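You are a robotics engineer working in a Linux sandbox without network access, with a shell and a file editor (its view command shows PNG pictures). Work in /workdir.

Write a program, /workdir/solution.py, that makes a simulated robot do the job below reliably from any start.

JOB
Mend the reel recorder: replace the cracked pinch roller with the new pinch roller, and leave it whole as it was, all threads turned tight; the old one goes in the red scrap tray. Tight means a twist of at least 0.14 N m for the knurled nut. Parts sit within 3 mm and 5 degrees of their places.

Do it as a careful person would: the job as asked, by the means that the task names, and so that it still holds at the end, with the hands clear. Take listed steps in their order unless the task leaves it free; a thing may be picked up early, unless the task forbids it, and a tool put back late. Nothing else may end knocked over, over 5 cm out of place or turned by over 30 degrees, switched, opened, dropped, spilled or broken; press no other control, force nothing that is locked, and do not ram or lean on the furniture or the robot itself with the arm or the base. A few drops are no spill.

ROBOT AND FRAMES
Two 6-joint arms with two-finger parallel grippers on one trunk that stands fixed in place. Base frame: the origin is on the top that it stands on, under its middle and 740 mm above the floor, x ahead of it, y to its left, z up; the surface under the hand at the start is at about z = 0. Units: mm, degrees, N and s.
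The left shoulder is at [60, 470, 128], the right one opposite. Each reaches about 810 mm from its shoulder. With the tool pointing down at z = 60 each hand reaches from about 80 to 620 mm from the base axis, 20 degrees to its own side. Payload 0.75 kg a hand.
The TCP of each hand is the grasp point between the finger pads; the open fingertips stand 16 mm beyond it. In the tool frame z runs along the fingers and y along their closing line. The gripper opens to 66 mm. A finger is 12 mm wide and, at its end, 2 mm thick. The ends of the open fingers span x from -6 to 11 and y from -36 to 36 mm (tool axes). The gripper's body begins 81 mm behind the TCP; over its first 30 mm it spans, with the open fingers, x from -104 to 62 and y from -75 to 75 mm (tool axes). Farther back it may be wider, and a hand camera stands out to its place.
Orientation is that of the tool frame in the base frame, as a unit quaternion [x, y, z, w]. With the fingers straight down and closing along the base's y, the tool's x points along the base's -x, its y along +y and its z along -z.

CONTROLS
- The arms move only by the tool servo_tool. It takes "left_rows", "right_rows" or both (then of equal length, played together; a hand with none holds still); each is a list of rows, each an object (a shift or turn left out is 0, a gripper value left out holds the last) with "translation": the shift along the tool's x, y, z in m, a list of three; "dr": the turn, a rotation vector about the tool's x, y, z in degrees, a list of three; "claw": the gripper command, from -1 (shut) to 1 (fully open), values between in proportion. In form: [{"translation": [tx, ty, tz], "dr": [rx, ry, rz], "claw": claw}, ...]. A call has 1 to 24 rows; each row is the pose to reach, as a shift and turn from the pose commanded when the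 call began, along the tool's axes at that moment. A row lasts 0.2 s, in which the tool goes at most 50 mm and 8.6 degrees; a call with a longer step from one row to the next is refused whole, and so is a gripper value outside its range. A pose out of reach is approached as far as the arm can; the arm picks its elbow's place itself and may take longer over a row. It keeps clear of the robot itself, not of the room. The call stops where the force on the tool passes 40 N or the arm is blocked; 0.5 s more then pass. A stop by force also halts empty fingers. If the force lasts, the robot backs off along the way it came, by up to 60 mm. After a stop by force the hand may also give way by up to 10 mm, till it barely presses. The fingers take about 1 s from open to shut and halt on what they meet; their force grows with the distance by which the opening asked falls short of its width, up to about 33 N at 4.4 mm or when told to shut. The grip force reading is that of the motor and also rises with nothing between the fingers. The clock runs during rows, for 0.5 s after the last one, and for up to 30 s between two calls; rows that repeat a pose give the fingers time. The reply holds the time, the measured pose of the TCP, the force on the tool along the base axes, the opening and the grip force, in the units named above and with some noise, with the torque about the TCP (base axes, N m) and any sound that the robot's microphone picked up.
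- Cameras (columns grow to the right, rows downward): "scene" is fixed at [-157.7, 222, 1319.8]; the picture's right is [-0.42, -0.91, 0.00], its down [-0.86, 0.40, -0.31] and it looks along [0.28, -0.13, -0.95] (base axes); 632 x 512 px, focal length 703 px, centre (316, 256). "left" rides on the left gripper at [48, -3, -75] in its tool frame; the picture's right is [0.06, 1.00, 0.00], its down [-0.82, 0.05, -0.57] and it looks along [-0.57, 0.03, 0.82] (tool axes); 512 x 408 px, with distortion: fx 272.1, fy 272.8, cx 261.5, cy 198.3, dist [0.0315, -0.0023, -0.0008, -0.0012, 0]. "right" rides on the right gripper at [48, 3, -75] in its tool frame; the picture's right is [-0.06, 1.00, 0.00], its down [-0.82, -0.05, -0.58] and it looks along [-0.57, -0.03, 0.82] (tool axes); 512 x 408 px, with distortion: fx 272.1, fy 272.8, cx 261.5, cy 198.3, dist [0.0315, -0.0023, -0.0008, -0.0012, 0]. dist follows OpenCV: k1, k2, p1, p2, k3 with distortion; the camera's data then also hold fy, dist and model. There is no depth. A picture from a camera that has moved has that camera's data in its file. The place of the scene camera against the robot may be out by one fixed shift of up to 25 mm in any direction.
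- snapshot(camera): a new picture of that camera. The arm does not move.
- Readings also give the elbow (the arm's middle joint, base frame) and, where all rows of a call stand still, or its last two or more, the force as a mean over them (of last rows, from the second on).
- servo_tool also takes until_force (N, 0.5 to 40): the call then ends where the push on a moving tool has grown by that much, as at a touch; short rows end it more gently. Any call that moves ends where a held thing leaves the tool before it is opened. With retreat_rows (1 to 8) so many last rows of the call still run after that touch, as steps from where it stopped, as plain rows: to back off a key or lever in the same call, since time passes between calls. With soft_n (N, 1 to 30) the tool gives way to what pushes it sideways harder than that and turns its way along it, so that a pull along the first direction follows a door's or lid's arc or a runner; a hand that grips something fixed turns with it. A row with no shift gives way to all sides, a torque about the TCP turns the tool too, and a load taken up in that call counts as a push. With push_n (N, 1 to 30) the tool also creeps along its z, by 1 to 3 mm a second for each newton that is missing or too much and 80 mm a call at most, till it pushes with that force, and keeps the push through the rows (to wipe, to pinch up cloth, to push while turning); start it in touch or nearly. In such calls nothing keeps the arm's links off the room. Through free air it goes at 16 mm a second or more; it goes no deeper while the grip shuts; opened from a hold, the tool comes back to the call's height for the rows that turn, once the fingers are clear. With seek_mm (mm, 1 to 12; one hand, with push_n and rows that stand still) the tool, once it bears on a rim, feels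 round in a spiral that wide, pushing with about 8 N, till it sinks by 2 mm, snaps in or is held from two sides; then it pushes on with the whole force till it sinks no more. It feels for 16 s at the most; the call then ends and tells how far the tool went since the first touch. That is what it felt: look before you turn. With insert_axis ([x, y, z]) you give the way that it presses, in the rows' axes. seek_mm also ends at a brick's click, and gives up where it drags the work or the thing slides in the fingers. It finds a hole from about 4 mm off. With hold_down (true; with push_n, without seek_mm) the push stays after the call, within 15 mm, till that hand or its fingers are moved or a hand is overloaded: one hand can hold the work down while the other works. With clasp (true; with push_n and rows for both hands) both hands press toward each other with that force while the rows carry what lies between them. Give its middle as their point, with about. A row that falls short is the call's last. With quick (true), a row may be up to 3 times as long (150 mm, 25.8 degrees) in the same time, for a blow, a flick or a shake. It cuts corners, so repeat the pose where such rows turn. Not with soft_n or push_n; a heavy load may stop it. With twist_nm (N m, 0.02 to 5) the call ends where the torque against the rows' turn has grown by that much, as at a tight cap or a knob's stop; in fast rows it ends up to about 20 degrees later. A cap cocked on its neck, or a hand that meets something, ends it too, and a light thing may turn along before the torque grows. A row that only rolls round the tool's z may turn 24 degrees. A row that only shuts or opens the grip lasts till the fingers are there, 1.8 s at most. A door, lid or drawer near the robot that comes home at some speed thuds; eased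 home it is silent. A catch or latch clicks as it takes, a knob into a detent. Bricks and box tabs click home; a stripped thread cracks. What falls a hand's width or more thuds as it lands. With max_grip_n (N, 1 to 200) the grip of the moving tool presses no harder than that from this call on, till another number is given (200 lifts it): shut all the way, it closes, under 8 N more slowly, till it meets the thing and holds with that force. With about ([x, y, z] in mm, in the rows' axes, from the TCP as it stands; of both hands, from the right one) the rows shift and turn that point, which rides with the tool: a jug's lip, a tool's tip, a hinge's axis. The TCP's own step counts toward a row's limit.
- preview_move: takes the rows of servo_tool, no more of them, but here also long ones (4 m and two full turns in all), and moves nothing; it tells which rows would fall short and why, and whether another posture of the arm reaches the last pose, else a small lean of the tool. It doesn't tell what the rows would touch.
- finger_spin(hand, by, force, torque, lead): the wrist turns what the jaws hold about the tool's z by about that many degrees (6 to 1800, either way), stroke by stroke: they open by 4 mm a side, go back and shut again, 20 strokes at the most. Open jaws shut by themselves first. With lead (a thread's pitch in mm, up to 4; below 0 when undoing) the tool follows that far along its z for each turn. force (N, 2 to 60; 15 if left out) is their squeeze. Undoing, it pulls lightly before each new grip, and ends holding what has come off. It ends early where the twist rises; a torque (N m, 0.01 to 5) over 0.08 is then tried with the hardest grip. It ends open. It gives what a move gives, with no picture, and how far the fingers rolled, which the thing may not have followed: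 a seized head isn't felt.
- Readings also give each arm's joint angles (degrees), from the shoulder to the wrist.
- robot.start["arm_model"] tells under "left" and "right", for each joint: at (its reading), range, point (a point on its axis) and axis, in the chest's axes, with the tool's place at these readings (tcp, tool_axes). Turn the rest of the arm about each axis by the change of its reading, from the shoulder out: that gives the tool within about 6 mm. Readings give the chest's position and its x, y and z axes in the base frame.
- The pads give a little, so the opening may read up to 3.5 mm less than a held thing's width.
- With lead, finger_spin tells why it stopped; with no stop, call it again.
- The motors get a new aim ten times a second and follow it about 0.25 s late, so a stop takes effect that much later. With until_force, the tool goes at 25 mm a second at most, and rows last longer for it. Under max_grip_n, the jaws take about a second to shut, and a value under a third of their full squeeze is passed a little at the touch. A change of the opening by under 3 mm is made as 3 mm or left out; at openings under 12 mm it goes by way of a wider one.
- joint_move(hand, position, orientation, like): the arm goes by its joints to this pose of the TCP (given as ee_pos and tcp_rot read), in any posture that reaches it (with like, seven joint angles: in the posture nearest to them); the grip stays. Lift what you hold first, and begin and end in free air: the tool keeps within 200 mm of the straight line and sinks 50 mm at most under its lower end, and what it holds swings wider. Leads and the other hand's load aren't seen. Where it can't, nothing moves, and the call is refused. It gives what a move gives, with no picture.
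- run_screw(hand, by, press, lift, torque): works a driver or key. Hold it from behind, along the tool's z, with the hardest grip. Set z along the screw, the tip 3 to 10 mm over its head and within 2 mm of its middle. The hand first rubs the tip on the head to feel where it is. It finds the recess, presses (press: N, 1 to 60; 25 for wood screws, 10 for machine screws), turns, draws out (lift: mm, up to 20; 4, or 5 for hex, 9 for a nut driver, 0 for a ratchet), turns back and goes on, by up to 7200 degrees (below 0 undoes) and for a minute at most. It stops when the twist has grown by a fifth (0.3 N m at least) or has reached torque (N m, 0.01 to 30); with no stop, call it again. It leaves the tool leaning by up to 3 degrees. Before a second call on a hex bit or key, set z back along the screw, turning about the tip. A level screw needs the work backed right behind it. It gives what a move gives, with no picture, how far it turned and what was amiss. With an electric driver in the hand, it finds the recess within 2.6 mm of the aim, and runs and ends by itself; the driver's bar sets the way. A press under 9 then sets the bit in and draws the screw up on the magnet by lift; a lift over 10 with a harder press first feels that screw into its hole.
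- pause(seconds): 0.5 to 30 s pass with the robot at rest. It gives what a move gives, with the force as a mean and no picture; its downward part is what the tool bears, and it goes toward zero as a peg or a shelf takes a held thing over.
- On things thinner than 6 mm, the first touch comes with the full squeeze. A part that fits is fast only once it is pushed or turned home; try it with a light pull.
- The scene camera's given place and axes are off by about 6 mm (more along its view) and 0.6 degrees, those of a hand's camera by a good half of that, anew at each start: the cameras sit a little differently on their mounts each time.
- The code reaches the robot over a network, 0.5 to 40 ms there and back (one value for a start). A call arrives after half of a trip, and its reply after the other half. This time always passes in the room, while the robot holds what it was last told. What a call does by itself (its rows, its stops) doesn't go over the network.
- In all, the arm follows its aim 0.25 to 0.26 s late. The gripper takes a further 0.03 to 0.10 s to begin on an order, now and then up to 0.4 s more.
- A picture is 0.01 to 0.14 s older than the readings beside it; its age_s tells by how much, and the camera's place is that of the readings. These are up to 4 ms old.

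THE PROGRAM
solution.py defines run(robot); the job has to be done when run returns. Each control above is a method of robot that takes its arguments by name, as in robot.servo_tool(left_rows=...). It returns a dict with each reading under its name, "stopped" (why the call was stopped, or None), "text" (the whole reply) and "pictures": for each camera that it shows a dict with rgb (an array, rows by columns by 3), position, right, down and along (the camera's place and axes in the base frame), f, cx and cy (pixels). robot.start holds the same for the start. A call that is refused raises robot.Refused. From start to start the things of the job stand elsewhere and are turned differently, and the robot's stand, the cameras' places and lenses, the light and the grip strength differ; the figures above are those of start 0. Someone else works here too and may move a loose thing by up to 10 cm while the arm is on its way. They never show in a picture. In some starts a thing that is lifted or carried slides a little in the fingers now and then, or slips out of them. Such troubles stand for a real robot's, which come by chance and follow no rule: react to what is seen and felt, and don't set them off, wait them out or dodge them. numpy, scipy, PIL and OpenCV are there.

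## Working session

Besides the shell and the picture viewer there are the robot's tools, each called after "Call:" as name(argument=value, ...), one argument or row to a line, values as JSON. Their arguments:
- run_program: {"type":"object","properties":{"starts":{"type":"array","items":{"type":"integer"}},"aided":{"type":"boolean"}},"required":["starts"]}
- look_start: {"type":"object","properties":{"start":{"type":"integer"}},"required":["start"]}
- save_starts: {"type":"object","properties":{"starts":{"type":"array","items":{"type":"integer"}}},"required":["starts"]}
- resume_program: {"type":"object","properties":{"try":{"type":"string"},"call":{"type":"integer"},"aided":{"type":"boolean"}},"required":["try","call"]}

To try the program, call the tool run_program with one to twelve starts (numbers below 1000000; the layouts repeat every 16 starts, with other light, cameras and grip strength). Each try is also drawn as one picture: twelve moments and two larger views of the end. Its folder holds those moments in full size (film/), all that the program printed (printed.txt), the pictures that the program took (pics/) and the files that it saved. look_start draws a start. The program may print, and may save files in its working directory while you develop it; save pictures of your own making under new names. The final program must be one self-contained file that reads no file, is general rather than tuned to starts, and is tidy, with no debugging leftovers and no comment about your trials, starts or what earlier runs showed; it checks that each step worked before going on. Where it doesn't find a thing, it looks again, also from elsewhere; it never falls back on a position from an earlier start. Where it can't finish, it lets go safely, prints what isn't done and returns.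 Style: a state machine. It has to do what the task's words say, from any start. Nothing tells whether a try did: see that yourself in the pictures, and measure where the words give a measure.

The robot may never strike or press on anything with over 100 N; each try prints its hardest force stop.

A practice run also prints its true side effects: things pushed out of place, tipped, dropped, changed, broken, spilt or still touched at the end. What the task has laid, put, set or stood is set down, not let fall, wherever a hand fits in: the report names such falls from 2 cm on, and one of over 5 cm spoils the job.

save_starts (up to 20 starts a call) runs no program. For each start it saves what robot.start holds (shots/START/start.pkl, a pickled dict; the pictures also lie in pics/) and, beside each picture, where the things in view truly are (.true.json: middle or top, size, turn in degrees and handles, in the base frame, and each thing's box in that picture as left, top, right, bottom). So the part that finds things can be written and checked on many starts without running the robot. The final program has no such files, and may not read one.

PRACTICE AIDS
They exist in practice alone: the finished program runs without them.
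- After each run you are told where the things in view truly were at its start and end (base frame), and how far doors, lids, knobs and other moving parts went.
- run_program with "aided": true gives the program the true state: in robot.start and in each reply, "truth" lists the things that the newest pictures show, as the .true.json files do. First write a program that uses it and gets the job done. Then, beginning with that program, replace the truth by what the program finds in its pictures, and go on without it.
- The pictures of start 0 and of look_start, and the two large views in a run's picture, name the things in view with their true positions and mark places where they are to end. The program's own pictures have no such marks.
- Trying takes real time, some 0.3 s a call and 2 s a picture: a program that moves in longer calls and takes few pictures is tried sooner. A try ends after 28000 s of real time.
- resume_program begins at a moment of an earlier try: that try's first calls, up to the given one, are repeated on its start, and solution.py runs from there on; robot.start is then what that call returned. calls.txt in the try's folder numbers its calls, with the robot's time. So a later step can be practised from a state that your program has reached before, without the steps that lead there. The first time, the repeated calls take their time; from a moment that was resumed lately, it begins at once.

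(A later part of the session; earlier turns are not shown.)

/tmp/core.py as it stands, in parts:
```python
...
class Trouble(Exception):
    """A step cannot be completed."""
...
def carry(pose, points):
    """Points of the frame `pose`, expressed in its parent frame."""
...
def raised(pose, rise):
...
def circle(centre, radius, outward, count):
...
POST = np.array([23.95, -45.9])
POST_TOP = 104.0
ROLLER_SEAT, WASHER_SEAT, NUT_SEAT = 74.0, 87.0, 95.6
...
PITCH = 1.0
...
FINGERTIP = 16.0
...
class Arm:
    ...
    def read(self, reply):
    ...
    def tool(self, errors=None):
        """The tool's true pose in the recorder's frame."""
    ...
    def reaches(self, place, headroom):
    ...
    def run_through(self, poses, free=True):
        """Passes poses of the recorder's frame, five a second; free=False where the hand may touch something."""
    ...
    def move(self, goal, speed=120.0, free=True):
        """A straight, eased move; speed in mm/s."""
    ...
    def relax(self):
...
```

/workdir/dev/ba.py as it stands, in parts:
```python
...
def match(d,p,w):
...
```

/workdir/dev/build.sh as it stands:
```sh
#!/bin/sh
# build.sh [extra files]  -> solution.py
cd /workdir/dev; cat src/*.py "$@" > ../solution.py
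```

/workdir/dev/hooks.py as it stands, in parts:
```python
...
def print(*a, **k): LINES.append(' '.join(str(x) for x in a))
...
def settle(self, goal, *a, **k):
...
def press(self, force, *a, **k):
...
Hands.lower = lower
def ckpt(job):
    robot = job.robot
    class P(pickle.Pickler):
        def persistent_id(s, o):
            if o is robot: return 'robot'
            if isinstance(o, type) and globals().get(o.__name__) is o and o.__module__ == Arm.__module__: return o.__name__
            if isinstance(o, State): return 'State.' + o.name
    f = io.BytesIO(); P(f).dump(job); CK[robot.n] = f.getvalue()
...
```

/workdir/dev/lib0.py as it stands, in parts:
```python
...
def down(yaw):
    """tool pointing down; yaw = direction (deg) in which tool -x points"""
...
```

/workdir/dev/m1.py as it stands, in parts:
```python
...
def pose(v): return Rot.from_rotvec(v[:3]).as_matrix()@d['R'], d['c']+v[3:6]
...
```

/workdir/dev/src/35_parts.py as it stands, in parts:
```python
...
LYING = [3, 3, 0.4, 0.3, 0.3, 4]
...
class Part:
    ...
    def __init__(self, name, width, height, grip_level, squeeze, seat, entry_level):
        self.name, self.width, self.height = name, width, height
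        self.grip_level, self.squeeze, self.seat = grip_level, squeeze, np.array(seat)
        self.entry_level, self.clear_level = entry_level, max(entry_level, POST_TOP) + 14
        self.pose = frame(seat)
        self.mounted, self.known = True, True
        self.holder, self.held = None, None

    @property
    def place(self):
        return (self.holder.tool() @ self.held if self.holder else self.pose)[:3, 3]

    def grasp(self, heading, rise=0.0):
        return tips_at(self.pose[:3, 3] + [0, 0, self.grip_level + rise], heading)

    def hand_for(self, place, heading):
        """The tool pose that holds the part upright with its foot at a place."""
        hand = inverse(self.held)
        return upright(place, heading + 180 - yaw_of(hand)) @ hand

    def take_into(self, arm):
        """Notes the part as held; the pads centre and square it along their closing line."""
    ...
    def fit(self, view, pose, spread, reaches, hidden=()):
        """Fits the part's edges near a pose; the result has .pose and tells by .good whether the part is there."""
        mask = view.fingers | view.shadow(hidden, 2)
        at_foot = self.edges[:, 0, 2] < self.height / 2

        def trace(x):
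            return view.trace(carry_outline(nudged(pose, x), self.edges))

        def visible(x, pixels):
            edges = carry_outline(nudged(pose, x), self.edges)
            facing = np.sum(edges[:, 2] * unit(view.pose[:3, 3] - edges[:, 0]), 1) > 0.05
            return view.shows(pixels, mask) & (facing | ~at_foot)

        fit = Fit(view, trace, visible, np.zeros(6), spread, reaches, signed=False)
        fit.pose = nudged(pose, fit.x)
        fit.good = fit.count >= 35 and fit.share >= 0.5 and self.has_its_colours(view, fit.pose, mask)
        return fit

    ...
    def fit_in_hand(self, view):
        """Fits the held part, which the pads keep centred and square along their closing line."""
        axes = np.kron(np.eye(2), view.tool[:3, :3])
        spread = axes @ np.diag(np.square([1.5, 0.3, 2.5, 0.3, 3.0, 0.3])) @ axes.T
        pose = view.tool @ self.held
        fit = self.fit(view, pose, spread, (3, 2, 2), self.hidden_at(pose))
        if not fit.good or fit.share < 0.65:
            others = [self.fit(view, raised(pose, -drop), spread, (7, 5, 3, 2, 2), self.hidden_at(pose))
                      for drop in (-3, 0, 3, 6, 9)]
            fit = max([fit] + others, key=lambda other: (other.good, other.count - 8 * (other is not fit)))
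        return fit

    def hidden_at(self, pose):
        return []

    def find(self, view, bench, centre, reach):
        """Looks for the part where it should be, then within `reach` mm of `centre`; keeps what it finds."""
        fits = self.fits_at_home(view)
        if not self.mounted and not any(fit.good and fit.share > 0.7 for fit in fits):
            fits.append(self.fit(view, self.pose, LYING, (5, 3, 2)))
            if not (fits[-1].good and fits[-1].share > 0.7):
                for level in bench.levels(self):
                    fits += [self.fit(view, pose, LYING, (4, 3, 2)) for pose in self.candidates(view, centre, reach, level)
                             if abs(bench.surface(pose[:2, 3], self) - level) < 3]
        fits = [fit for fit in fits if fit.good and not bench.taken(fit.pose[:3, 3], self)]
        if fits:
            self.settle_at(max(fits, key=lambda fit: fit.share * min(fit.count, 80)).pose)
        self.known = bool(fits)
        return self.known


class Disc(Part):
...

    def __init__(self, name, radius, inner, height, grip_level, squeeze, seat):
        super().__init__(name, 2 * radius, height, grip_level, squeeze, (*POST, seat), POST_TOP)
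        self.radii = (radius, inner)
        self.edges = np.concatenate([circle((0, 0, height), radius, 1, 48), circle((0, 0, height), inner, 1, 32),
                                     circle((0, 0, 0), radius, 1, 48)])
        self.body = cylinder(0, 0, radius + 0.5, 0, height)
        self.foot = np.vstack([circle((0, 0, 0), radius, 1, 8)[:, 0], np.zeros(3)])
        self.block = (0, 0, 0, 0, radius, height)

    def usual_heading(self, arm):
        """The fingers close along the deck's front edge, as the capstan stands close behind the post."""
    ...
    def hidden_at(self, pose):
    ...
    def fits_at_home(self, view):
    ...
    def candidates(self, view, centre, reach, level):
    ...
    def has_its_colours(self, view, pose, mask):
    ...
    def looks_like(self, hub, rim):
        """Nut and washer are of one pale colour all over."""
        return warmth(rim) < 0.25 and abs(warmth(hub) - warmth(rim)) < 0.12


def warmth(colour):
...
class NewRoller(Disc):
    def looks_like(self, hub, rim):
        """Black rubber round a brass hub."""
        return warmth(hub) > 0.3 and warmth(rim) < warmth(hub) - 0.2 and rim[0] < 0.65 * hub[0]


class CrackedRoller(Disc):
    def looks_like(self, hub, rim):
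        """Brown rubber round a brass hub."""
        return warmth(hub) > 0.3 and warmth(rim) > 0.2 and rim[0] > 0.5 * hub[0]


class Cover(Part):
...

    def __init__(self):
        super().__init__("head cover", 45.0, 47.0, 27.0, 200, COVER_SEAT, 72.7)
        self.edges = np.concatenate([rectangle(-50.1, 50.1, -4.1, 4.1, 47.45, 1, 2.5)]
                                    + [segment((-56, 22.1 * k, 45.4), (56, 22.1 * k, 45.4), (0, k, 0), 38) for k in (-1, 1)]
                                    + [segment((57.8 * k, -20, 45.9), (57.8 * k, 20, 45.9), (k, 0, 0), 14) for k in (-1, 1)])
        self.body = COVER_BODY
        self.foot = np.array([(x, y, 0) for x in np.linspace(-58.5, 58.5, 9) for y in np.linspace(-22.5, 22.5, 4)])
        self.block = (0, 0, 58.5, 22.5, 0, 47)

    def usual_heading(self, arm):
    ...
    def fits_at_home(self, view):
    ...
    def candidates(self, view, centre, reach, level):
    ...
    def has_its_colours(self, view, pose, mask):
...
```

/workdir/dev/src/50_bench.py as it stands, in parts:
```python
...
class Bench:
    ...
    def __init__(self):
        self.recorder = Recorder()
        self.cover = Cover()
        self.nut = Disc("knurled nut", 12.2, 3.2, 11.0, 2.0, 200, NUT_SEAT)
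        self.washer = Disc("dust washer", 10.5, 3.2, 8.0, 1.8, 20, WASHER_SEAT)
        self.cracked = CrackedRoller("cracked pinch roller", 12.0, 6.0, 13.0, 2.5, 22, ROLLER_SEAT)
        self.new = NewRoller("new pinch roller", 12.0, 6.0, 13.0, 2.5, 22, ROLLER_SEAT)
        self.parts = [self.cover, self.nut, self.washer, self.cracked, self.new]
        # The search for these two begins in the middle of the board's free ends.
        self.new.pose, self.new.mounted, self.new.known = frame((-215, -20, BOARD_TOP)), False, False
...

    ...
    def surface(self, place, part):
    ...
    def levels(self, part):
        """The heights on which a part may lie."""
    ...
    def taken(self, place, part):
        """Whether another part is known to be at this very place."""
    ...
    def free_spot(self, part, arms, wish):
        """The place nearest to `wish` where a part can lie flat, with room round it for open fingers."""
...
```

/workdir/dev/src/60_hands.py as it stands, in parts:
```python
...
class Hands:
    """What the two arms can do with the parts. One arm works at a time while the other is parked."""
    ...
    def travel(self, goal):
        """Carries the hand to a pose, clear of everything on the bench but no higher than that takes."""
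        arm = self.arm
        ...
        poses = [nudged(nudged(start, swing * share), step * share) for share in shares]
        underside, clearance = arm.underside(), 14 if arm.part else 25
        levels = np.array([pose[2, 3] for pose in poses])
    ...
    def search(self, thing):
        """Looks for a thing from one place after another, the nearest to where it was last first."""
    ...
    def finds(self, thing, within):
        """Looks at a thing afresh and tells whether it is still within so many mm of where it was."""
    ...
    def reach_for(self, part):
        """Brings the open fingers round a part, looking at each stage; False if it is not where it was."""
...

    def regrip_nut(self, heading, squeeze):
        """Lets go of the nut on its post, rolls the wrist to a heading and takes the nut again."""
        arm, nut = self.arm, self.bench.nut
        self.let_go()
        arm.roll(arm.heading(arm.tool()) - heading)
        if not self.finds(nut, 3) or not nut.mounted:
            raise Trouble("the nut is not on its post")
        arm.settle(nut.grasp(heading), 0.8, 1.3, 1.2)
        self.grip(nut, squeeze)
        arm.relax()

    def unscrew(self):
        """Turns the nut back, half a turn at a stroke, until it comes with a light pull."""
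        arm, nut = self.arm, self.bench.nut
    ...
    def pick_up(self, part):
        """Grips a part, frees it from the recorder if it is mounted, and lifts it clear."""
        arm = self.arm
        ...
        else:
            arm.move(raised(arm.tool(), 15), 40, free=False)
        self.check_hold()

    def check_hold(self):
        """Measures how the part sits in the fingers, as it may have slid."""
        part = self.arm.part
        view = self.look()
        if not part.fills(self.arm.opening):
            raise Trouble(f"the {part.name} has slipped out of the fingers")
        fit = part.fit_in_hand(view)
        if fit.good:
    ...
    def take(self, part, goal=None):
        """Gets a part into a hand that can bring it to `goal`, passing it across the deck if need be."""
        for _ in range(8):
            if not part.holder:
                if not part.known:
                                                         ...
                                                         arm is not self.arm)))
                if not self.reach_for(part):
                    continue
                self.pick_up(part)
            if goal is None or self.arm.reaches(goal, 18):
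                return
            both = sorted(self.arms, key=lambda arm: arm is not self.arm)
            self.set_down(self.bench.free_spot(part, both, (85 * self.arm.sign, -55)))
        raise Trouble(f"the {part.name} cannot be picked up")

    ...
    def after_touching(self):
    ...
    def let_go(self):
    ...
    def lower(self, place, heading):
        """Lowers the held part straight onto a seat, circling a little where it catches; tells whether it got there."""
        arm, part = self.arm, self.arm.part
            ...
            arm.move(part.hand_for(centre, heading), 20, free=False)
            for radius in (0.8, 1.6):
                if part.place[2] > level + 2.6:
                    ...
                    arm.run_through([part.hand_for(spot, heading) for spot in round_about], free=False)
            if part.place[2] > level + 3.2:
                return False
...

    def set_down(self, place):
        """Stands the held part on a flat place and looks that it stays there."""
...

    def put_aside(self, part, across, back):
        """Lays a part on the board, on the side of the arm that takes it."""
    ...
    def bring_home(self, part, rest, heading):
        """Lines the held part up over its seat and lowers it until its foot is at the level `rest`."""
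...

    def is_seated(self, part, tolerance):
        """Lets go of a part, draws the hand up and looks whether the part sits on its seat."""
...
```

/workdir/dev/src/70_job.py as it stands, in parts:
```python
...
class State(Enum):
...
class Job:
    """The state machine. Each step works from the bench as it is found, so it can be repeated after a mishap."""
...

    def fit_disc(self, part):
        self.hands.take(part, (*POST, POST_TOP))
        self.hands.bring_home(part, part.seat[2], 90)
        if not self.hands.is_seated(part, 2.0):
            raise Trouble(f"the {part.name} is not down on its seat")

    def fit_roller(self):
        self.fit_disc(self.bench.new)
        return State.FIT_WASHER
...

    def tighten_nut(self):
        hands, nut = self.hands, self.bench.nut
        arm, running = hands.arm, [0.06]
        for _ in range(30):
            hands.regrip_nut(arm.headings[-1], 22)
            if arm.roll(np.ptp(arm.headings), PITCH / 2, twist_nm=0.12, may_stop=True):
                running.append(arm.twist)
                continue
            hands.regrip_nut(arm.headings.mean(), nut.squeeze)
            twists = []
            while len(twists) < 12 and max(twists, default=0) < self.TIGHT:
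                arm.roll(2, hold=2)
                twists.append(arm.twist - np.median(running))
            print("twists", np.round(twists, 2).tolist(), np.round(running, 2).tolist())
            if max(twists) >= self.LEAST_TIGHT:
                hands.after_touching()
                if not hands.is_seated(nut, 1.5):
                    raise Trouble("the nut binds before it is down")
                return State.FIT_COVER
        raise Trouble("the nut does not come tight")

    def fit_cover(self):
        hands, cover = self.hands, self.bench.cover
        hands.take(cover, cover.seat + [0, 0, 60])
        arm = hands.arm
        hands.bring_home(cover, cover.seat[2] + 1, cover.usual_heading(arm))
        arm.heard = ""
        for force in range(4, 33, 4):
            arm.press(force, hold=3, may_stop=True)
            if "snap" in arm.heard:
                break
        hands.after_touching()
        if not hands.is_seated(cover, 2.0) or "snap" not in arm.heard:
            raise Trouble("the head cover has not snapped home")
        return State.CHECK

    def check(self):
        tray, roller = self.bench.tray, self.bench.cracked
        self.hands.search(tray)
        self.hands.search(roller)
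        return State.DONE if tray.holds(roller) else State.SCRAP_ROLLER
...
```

```bash
cd /workdir/dev; python3 - <<'E'
p='src/35_parts.py'; s=open(p).read()
def rep(a,b):
    global s
    assert a in s, a
    s=s.replace(a,b)
rep('''        fit.good = fit.count >= 35 and fit.share >= 0.5 and self.has_its_colours(view, fit.pose, mask)
''','''        fit.good = fit.count >= 30 and fit.share >= 0.42 and self.has_its_colours(view, fit.pose, mask)
        fit.sure = fit.good and fit.count >= 45 and fit.share >= 0.68
''')
rep('''the result has .pose and tells by .good whether the part is there."""''','''the result has .pose and tells by .good and .sure if it is there."""''')
old=s[s.index("        if not fit.good or fit.share < 0.65:"):s.index("    def hidden_at(self, pose):\n        return []")]
rep(old,'''        if not fit.sure:
            others = [self.fit(view, raised(pose, -drop), spread, (7, 5, 3, 2, 2), self.hidden_at(pose))
                      for drop in np.arange(-3, self.overlap, 3)]
            fit = max([fit] + others, key=lambda other: (other.good, other.count - 8 * (other is not fit)))
        if np.linalg.norm(fit.pose[:3, 3] - pose[:3, 3]) > 2:
            fit = self.fit(view, fit.pose, spread, (3, 2, 2), self.hidden_at(fit.pose))
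        return fit

''')
rep('''    def grasp(self, heading, rise=0.0):''','''    @property
    def overlap(self):
        """How far the fingertips reach down past the top of the held part."""
        return FINGERTIP - carry(self.held, (0, 0, self.height))[2]

    def grasp(self, heading, rise=0.0):''')
old=s[s.index("        fits = self.fits_at_home(view)"):s.index("        if fits:\n")]
rep(old,'''        fits = self.fits_at_home(view)
        if not self.mounted:
            fits.append(self.fit(view, self.pose, LYING, (5, 3, 2)))
        fits = [fit for fit in fits if (fit.good if self.known else fit.sure)]
        if not any(fit.sure or self.mounted for fit in fits):
            for level in bench.levels(self):
                poses = [pose for pose in self.candidates(view, centre, reach, level)
                         if abs(bench.surface(pose[:2, 3], self) - level) < 3]
                fits += [fit for fit in (self.fit(view, pose, LYING, (4, 3, 2)) for pose in poses) if fit.sure]
        fits = [fit for fit in fits if not bench.taken(fit.pose[:3, 3], self)]
''')
rep('''    def __init__(self, name, radius, inner, height, grip_level, squeeze, seat):''','''    # Shifts and turns of the hand that free the part where it catches on its way down.
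    WIGGLE = [(1.5, 0, 6), (1, 1, 12), (0, 0, 18), (-1, -1, 12), (0, -1.5, 6), (0, 0, 0),
              (0, 1.5, -6), (-1, 1, -12), (0, 0, -18), (1, -1, -12), (-1.5, 0, -6), (0, 0, 0)]

    def __init__(self, name, radius, inner, height, grip_level, squeeze, seat, bevel=0.0):''')
rep("circle((0, 0, 0), radius, 1, 48)])","circle((0, 0, bevel), radius, 1, 48)])")
rep('''        return warmth(rim) < 0.25 and abs(warmth(hub) - warmth(rim)) < 0.12''','''        return warmth(rim) < 0.25 and abs(warmth(hub) - warmth(rim)) < 0.06''')
rep("return warmth(hub) > 0.3 and warmth(rim) < warmth(hub) - 0.2 and rim[0] < 0.65 * hub[0]","return warmth(hub) > 0.3 and warmth(rim) < 0.22 and rim[0] < 0.65 * hub[0]")
rep("return warmth(hub) > 0.3 and warmth(rim) > 0.2 and rim[0] > 0.5 * hub[0]","return warmth(hub) > 0.3 and warmth(rim) >= 0.22 and rim[0] > 0.3 * hub[0]")
rep('''    def __init__(self):
        super().__init__("head cover", 45.0, 47.0, 27.0,''','''    WIGGLE = [(1.5, 0, 0), (1.5, 1.5, 0.8), (0, 1.5, 0.8), (-1.5, 1.5, 0), (-1.5, 0, -0.8), (-1.5, -1.5, -0.8),
              (0, -1.5, 0), (1.5, -1.5, 0), (0, 0, 0)]

    def __init__(self):
        super().__init__("head cover", 45.0, 47.0, 17.0,''')
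open(p,'w').write(s)

p='src/50_bench.py'; s=open(p).read()
rep("200, NUT_SEAT)","200, NUT_SEAT, bevel=0.6)")
open(p,'w').write(s)

p='src/60_hands.py'; s=open(p).read()
rep("14 if arm.part else 25","15 if arm.part else 25")
old=s[s.index("    def regrip_nut"):s.index("    def unscrew")]
rep(old,'''    def regrip_nut(self, heading, squeeze):
        """Lets go of the nut on its post, rolls the wrist to a heading and takes the nut again."""
        arm, nut = self.arm, self.bench.nut
        if arm.part:
            self.let_go()
        arm.roll(arm.heading(arm.tool()) - heading)
        if self.finds(nut, np.inf) and not nut.mounted:
            raise Trouble("the nut has fallen off its post")
        arm.settle(nut.grasp(heading), 0.8, 1.3, 1.2)
        self.grip(nut, squeeze)
        arm.relax()

''')
old=s[s.index("        else:\n            arm.move(raised(arm.tool(), 15)"):s.index("    def check_hold")]
rep(old,'''            self.check_hold()
        else:
            place = part.place
            arm.move(raised(arm.tool(), 15), 40, free=False)
            self.check_hold()
            if part.overlap < 0.6 * (part.height - part.grip_level):
                self.stand_on(place, arm.heading(arm.tool()))

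''')
rep('''        """Grips a part, frees it from the recorder if it is mounted, and lifts it clear."""''','''        """Grips a part, frees it if it is mounted, and lifts it; puts it back if it slides down in the fingers."""''')
rep('''                if not self.reach_for(part):
                    continue
                self.pick_up(part)
            if goal is None or self.arm.reaches(goal, 18):
                return
            both = sorted(self.arms, key=lambda arm: arm is not self.arm)
            self.set_down(self.bench.free_spot(part, both, (85 * self.arm.sign, -55)))
''','''                if self.reach_for(part):
                    self.pick_up(part)
            elif goal is None or self.arm.reaches(goal, 18):
                return
            else:
                both = sorted(self.arms, key=lambda arm: arm is not self.arm)
                self.set_down(self.bench.free_spot(part, both, (85 * self.arm.sign, -55)))
''')
rep("for _ in range(8):\n            if not part.holder:","for _ in range(10):\n            if not part.holder:")
old=s[s.index("            for radius in (0.8, 1.6):"):s.index("            if part.place[2] > level + 3.2:")]
rep(old,'''            for _ in range(3):
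                if part.place[2] > level + 2.6:
                    arm.run_through([part.hand_for(centre + (x, y, 0), heading + swing) for x, y, swing in part.WIGGLE],
                                    free=False)
''')
rep("circling a little where it catches","wiggling it where it catches")
old=s[s.index("    def set_down"):s.index("    def put_aside")]
rep(old,'''    def stand_on(self, place, heading):
        """Stands the held part on the flat place just under it, and looks where it has come to rest."""
        arm, part = self.arm, self.arm.part
        just_over = part.hand_for(np.add(place, (0, 0, 5)), heading)
        arm.move(just_over, 40, free=False)
        arm.settle(just_over, 2.0, 1.5, 1.2)
        arm.move(part.hand_for(np.add(place, (0, 0, -1)), heading), 20, free=False)
        self.let_go()
        arm.move(raised(arm.tool(), part.height + 12), 60, free=False)
        self.finds(part, 10)

    def set_down(self, place):
        heading = self.arm.part.usual_heading(self.arm)
        self.travel(self.arm.part.hand_for(np.add(place, (0, 0, 22)), heading))
        self.check_hold()
        self.stand_on(place, heading)

''')
old=s[s.index("    def is_seated"):]
rep(old,'''    def leave_on_seat(self):
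        """Lets go of a part and draws the hand up; it counts as seated only once it has been seen so."""
        part = self.arm.part
        self.let_go()
        self.arm.move(raised(self.arm.tool(), part.clear_level - part.seat[2]), 50, free=False)
        part.known = False
        if not self.finds(part, np.inf):
            self.search(part)
''')
open(p,'w').write(s)

p='src/35_parts.py'; s=open(p).read()
rep('''    @property
    def overlap(self):''','''    @property
    def seated(self):
        return self.known and self.mounted and not self.holder and abs(self.place[2] - self.seat[2]) < 1.8

    @property
    def overlap(self):''')
open(p,'w').write(s)

p='src/70_job.py'; s=open(p).read()
old=s[s.index("    def fit_disc"):s.index("    def fit_roller")]
rep(old,'''    def fit_disc(self, part):
        self.hands.take(part, (*POST, POST_TOP))
        self.hands.bring_home(part, part.seat[2], 90)
        self.hands.leave_on_seat()
        if not part.seated:
            raise Trouble(f"the {part.name} is not down on its seat")

''')
old=s[s.index("    def tighten_nut"):s.index("    def check(self)")]
rep(old,'''    def tighten_nut(self):
        hands, nut = self.hands, self.bench.nut
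        if not nut.holder:
            hands.search(nut)
            if not nut.mounted or not hands.reach_for(nut):
                return State.START_NUT
        arm, running, bindings = hands.arm, [0.06], 0
        for _ in range(30):
            hands.regrip_nut(arm.headings[-1], 22)
            if arm.roll(np.ptp(arm.headings), PITCH / 2, twist_nm=0.12, may_stop=True):
                running.append(arm.twist)
                continue
            hands.regrip_nut(arm.headings.mean(), nut.squeeze)
            if nut.place[2] > NUT_SEAT + 1.5:
                bindings += 1
                if bindings == 3:
                    self.state = State.START_NUT
                    raise Trouble("the nut binds before it is down")
            elif self.wrench(np.median(running)) >= self.LEAST_TIGHT:
                hands.after_touching()
                hands.leave_on_seat()
                if nut.seated:
                    return State.FIT_COVER
                break
        raise Trouble("the nut does not come tight on its seat")

    def wrench(self, friction):
        """Turns the nut on in small steps; gives the greatest twist reached, net of the wrist's friction."""
        arm, twists = self.hands.arm, []
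        while len(twists) < 14 and max(twists, default=0) < self.TIGHT:
            arm.roll(1.5, hold=2)
            twists.append(arm.twist - friction)
        return max(twists)

    def fit_cover(self):
        hands, cover = self.hands, self.bench.cover
        hands.take(cover, cover.seat + [0, 0, 60])
        arm = hands.arm
        hands.bring_home(cover, cover.seat[2] + 1, cover.usual_heading(arm))

        def snapped():
            return arm.heard.rfind("snap") > arm.heard.rfind("pop")

        for force in range(4, 49, 4):
            if snapped() or not arm.press(force, hold=3, may_stop=True):
                break
        hands.after_touching()
        hands.leave_on_seat()
        if not (snapped() and cover.seated):
            raise Trouble("the head cover has not snapped home")
        return State.CHECK

''')
open(p,'w').write(s)

p='hooks.py'; s=open(p).read()
rep("def ckpt(job):",'''_grip = Hands.grip
def grip(self, part, squeeze):
    try: _grip(self, part, squeeze)
    finally:
        if part is not self.bench.nut or not part.mounted: print(f'  #{self.arm.robot.n} grip {part.name[:7]} open {self.arm.opening} force {self.arm.reply[self.arm.side + "_grip_force"]} held {part.held[:3, 3]}')
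Hands.grip = grip
_wrench = Job.wrench
def wrench(self, friction):
    arm = self.hands.arm; seen = []; _roll = arm.roll
    def roll(*a, **k): _roll(*a, **k); seen.append(round(float(arm.twist - friction), 2))
    arm.roll = roll
    try: return _wrench(self, friction)
    finally: del arm.roll; print('twists', seen, 'friction %.2f' % friction)
Job.wrench = wrench
def ckpt(job):''')
open(p,'w').write(s)
E
./build.sh hooks.py; cd ..; python3 -c "import solution"; cat > dev/summ.py <<'E'
"""summ.py RUNPREFIX : one line per try from log.txt + last truths"""
import sys, glob, re, pickle
for d in sorted(glob.glob('/workdir/runs/%s_*' % sys.argv[1]), key=lambda d: int(d.split('start')[1])):
    try: L = open(d + '/log.txt').read().splitlines()
    except Exception: print(d, 'no log'); continue
    ev = []
    for l in L:
        m = re.match(r'  #(\d+) hand (.{7}) (ok|NO) d=\[(.*?)\]', l)
        if m:
            v = [float(x) for x in m[4].split()]
            if m[3] == 'NO' or max(abs(v[0]), abs(v[2])) > 2.2 or abs(v[4]) > 4: ev.append(f'#{m[1]} slide {m[2]} {m[3]} x{v[0]} z{v[2]} p{v[4]}')
        m = re.match(r'  #(\d+) find (.{7}) NO', l)
        if m: ev.append(f'#{m[1]} miss {m[2]}')
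        if 'ok=False' in l and (' lower ' in l or ' settle ' in l): ev.append(' '.join(l.split()[:4]) + ' F')
        if l.startswith(('Trouble', 'Further')): ev.append('TROUBLE ' + l.split(': ', 1)[1][:70])
        if l.startswith('CRASH'): ev.append('CRASH')
        if 'TEXT' in l and not re.search("heard: (pop|snap)'\\]", l): ev.append(l.strip()[:90])
    tw = [l[7:].split('fr')[0] for l in L if l.startswith('twists')]
    sn = [re.search(r'press (\d+)', L[k + 1]) for k, l in enumerate(L[:-1]) if 'heard: snap' in l]
    print(d.split('/')[-1], 'OK' if 'The recorder is mended.' in L else 'FAIL', L[-1][4:24], 'tw', tw, 'snap', [m and m[1] for m in sn])
    if ev: print('     ', '; '.join(ev[:12])[:900])
E
```

```text
(no output)
```

Call:
run_program(
  starts=[2,7,8,9,10,11],
  aided=true,
)

```text
start 2: the program ran to its end; ended at 567 s after 442 calls; force stops 0; side effects: none; picture: runs/024_start2/film.png
truly, at the start (base frame, mm): reel recorder middle [210.0, -28.0, 58.0], turned -91.0 degrees; new pinch roller middle [157.0, 163.0, 19.0], turned -91.0 degrees; head cover middle [167.0, -27.0, 90.0], turned -91.0 degrees; red scrap tray top [164.0, -247.0, 16.0], turned -91.0 degrees; recorder leaflet middle [495.0, 108.0, 133.0], turned -91.0 degrees; red scrap tray middle [164.0, -247.0, 22.0], turned -91.0 degrees; recorder project board middle [228.0, -28.0, 6.0], turned -91.0 degrees
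truly, at the end (base frame, mm): reel recorder middle [210.0, -28.0, 58.0], turned -91.0 degrees; new pinch roller middle [164.0, -51.0, 81.0], turned -103.0 degrees; knurled nut middle [164.0, -51.0, 101.0], turned -85.0 degrees; head cover middle [167.0, -27.0, 90.0], turned -91.0 degrees; cracked pinch roller middle [164.0, -247.0, 23.0], turned -105.0 degrees; red scrap tray top [164.0, -247.0, 16.0], turned -91.0 degrees; red scrap tray middle [164.0, -247.0, 22.0], turned -91.0 degrees; orange t-shirt middle [420.0, 544.0, 39.0], its own corners (two of the hem, then the upper outer ends) [[416.0, 463.0, 6.0], [397.0, 539.0, 5.0], [518.0, 560.0, 5.0], [347.0, 483.0, 7.0]], the middle of its top edge [473.0, 636.0, 6.0], 17% lying open; wash tub middle [430.0, 535.0, 43.0], turned -90.0 degrees; recorder leaflet middle [495.0, 108.0, 133.0], turned -91.0 degrees; recorder project board middle [228.0, -28.0, 6.0], turned -91.0 degrees

start 7: the program ran to its end; ended at 574 s after 451 calls; force stops 0; side effects: none; picture: runs/024_start7/film.png
truly, at the start (base frame, mm): reel recorder middle [229.0, 40.0, 58.0], turned -80.0 degrees; new pinch roller middle [139.0, 217.0, 19.0], turned -80.0 degrees; head cover middle [186.0, 33.0, 90.0], turned -80.0 degrees; red scrap tray top [226.0, -184.0, 16.0], turned -80.0 degrees; red scrap tray middle [226.0, -184.0, 22.0], turned -80.0 degrees; recorder project board middle [246.0, 43.0, 6.0], turned -80.0 degrees; recorder leaflet middle [553.0, 179.0, 133.0], turned -93.0 degrees
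truly, at the end (base frame, mm): reel recorder middle [228.0, 40.0, 58.0], turned -80.0 degrees; new pinch roller middle [187.0, 8.0, 81.0], turned -80.0 degrees; knurled nut middle [187.0, 8.0, 101.0], turned -68.0 degrees; head cover middle [186.0, 32.0, 90.0], turned -80.0 degrees; cracked pinch roller middle [227.0, -186.0, 23.0], turned -79.0 degrees; red scrap tray top [226.0, -184.0, 16.0], turned -80.0 degrees; red scrap tray middle [226.0, -184.0, 22.0], turned -80.0 degrees; orange t-shirt middle [470.0, 544.0, 39.0], its own corners (two of the hem, then the upper outer ends) [[465.0, 463.0, 6.0], [447.0, 539.0, 5.0], [568.0, 560.0, 5.0], [397.0, 483.0, 7.0]], the middle of its top edge [523.0, 636.0, 6.0], 17% lying open; wash tub middle [480.0, 535.0, 43.0], turned -90.0 degrees; recorder leaflet middle [553.0, 179.0, 133.0], turned -93.0 degrees; recorder project board middle [246.0, 43.0, 6.0], turned -80.0 degrees

start 8: the program ran to its end; ended at 584 s after 444 calls; force stops 0; side effects: none; picture: runs/024_start8/film.png
truly, at the start (base frame, mm): reel recorder middle [246.0, -3.0, 58.0], turned -77.0 degrees; new pinch roller middle [147.0, 168.0, 19.0], turned -77.0 degrees; head cover middle [204.0, -13.0, 90.0], turned -77.0 degrees; red scrap tray top [256.0, -227.0, 16.0], turned -77.0 degrees; red scrap tray middle [256.0, -227.0, 22.0], turned -77.0 degrees; recorder project board middle [264.0, 1.0, 6.0], turned -77.0 degrees; recorder leaflet middle [590.0, -16.0, 133.0], turned -95.0 degrees
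truly, at the end (base frame, mm): reel recorder middle [246.0, -3.0, 58.0], turned -77.0 degrees; new pinch roller middle [207.0, -38.0, 81.0], turned -82.0 degrees; knurled nut middle [207.0, -37.0, 101.0], turned -68.0 degrees; head cover middle [204.0, -13.0, 90.0], turned -77.0 degrees; cracked pinch roller middle [256.0, -228.0, 23.0], turned -76.0 degrees; red scrap tray top [256.0, -227.0, 16.0], turned -77.0 degrees; red scrap tray middle [256.0, -227.0, 22.0], turned -77.0 degrees; orange t-shirt middle [470.0, 494.0, 39.0], its own corners (two of the hem, then the upper outer ends) [[465.0, 413.0, 6.0], [447.0, 489.0, 5.0], [568.0, 510.0, 5.0], [397.0, 433.0, 7.0]], the middle of its top edge [523.0, 586.0, 6.0], 17% lying open; wash tub middle [480.0, 485.0, 43.0], turned -90.0 degrees

start 9: the program ran to its end; ended at 623 s after 482 calls; force stops 0; side effects: none; picture: runs/024_start9/film.png
truly, at the start (base frame, mm): reel recorder middle [195.0, 11.0, 58.0], turned -94.0 degrees; new pinch roller middle [151.0, 204.0, 19.0], turned -94.0 degrees; head cover middle [152.0, 14.0, 90.0], turned -94.0 degrees; red scrap tray top [138.0, -206.0, 16.0], turned -94.0 degrees; recorder project board middle [213.0, 10.0, 6.0], turned -94.0 degrees; red scrap tray middle [138.0, -206.0, 22.0], turned -94.0 degrees; recorder leaflet middle [563.0, 18.0, 133.0], turned -91.0 degrees; orange t-shirt middle [470.0, 494.0, 39.0], its own corners (two of the hem, then the upper outer ends) [[465.0, 413.0, 6.0], [447.0, 489.0, 5.0], [568.0, 510.0, 5.0], [397.0, 433.0, 7.0]], the middle of its top edge [523.0, 586.0, 6.0], 17% lying open; wash tub middle [480.0, 485.0, 43.0], turned -90.0 degrees
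truly, at the end (base frame, mm): reel recorder middle [195.0, 10.0, 58.0], turned -94.0 degrees; new pinch roller middle [147.0, -10.0, 81.0], turned -95.0 degrees; knurled nut middle [147.0, -11.0, 101.0], turned -82.0 degrees; head cover middle [152.0, 13.0, 90.0], turned -94.0 degrees; cracked pinch roller middle [139.0, -208.0, 23.0], turned -93.0 degrees; red scrap tray top [138.0, -206.0, 16.0], turned -94.0 degrees; red scrap tray middle [138.0, -206.0, 22.0], turned -94.0 degrees; orange t-shirt middle [470.0, 494.0, 39.0], its own corners (two of the hem, then the upper outer ends) [[465.0, 413.0, 6.0], [447.0, 489.0, 5.0], [568.0, 510.0, 5.0], [397.0, 433.0, 7.0]], the middle of its top edge [523.0, 586.0, 6.0], 17% lying open; wash tub middle [480.0, 485.0, 43.0], turned -90.0 degrees

start 10: the program ran to its end; ended at 607 s after 463 calls; force stops 0; side effects: none; picture: runs/024_start10/film.png
truly, at the start (base frame, mm): reel recorder middle [255.0, 1.0, 58.0], turned -92.0 degrees; new pinch roller middle [203.0, 193.0, 19.0], turned -92.0 degrees; head cover middle [212.0, 3.0, 90.0], turned -92.0 degrees; red scrap tray top [206.0, -217.0, 16.0], turned -92.0 degrees; red scrap tray middle [206.0, -217.0, 22.0], turned -92.0 degrees; recorder project board middle [273.0, 1.0, 6.0], turned -92.0 degrees; recorder leaflet middle [587.0, -63.0, 133.0], turned -95.0 degrees; orange t-shirt middle [470.0, 444.0, 39.0], its own corners (two of the hem, then the upper outer ends) [[465.0, 363.0, 6.0], [447.0, 439.0, 5.0], [568.0, 460.0, 5.0], [397.0, 383.0, 7.0]], the middle of its top edge [523.0, 536.0, 6.0], 17% lying open; wash tub middle [480.0, 435.0, 43.0], turned -90.0 degrees
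truly, at the end (base frame, mm): reel recorder middle [254.0, 1.0, 58.0], turned -92.0 degrees; new pinch roller middle [208.0, -21.0, 81.0], turned -92.0 degrees; dust washer middle [208.0, -22.0, 91.0], turned -111.0 degrees; knurled nut middle [208.0, -22.0, 101.0], turned -81.0 degrees; head cover middle [211.0, 2.0, 90.0], turned -92.0 degrees; cracked pinch roller middle [207.0, -219.0, 23.0], turned -91.0 degrees; red scrap tray top [206.0, -218.0, 16.0], turned -92.0 degrees; red scrap tray middle [206.0, -218.0, 22.0], turned -92.0 degrees; orange t-shirt middle [470.0, 444.0, 39.0], its own corners (two of the hem, then the upper outer ends) [[465.0, 363.0, 6.0], [447.0, 439.0, 5.0], [568.0, 460.0, 5.0], [397.0, 383.0, 7.0]], the middle of its top edge [523.0, 536.0, 6.0], 17% lying open; wash tub middle [480.0, 435.0, 43.0], turned -90.0 degrees

start 11: the program ran to its end; ended at 612 s after 475 calls; force stops 0; side effects: none; picture: runs/024_start11/film.png
truly, at the start (base frame, mm): reel recorder middle [293.0, -26.0, 58.0], turned -96.0 degrees; new pinch roller middle [257.0, 169.0, 19.0], turned -96.0 degrees; head cover middle [250.0, -22.0, 90.0], turned -96.0 degrees; red scrap tray top [226.0, -240.0, 16.0], turned -96.0 degrees; red scrap tray middle [226.0, -240.0, 22.0], turned -96.0 degrees; recorder project board middle [311.0, -28.0, 6.0], turned -96.0 degrees; recorder leaflet middle [588.0, 28.0, 133.0], turned -89.0 degrees
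truly, at the end (base frame, mm): reel recorder middle [293.0, -26.0, 58.0], turned -96.0 degrees; new pinch roller middle [245.0, -45.0, 81.0], turned -97.0 degrees; knurled nut middle [244.0, -45.0, 101.0], turned -90.0 degrees; head cover middle [250.0, -21.0, 90.0], turned -96.0 degrees; cracked pinch roller middle [228.0, -240.0, 23.0], turned -102.0 degrees; red scrap tray top [227.0, -240.0, 16.0], turned -96.0 degrees; red scrap tray middle [227.0, -240.0, 22.0], turned -96.0 degrees; orange t-shirt middle [470.0, 494.0, 39.0], its own corners (two of the hem, then the upper outer ends) [[465.0, 413.0, 6.0], [447.0, 489.0, 5.0], [568.0, 510.0, 5.0], [397.0, 433.0, 7.0]], the middle of its top edge [523.0, 586.0, 6.0], 17% lying open; wash tub middle [480.0, 485.0, 43.0], turned -90.0 degrees; recorder project board middle [311.0, -28.0, 6.0], turned -96.0 degrees
```

```bash
cd /workdir; python3 dev/summ.py 024
```

```text
024_start2 OK calls 442 t=567.2 lo tw ['[0.2, 0.22, 0.24, 0.22, 0.34] '] snap ['8']
      #296 slide knurled ok x0.3 z6.4 p1.5
024_start7 OK calls 451 t=573.5 lo tw ['[0.26] '] snap ['8']
024_start8 OK calls 444 t=584.4 lo tw ['[0.24, 0.28] '] snap ['16']
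024_start9 OK calls 482 t=623.4 lo tw ['[0.25] '] snap ['16']
024_start10 OK calls 463 t=606.9 lo tw ['[0.28] '] snap ['20']
024_start11 OK calls 475 t=612.4 lo tw ['[0.22, 0.21, 0.22, 0.42] '] snap ['16']
```

```bash
cd /workdir; ls dev dev/src; wc -l dev/src/*; cat dev/build.sh
```

```text
dev:
A.pkl
A2.pkl
A3.pkl
ba.py
ba.txt
ba2.py
ba3.py
build.sh
common.py
crop.py
e1.py
e10.py
e11.py
e12.py
e13.py
e14.py
e15.py
e16.py
e2.py
e3.py
e4.py
e5.py
e6.py
e7.py
e8.py
e9.py
fing.py
geo.py
hooks.py
hooks_old.py
kin.py
kinlib.py
lib0.py
lk.py
m1.py
mont.py
offl.py
src
src_old
summ.py
t_cover.py
t_cover2.py
t_disc.py
t_lag.py
t_plate.py
t_reach.py
t_rec.py
t_scene.py
t_stiff.py
x1.py

dev/src:
00_head.py
10_geometry.py
20_shapes.py
30_vision.py
35_parts.py
40_arm.py
50_bench.py
60_hands.py
70_job.py
   10 dev/src/00_head.py
  126 dev/src/10_geometry.py
   75 dev/src/20_shapes.py
  193 dev/src/30_vision.py
  258 dev/src/35_parts.py
  337 dev/src/40_arm.py
   90 dev/src/50_bench.py
  272 dev/src/60_hands.py
  194 dev/src/70_job.py
 1555 total
#!/bin/sh
# build.sh [extra files]  -> solution.py
cd /workdir/dev; cat src/*.py "$@" > ../solution.py
```

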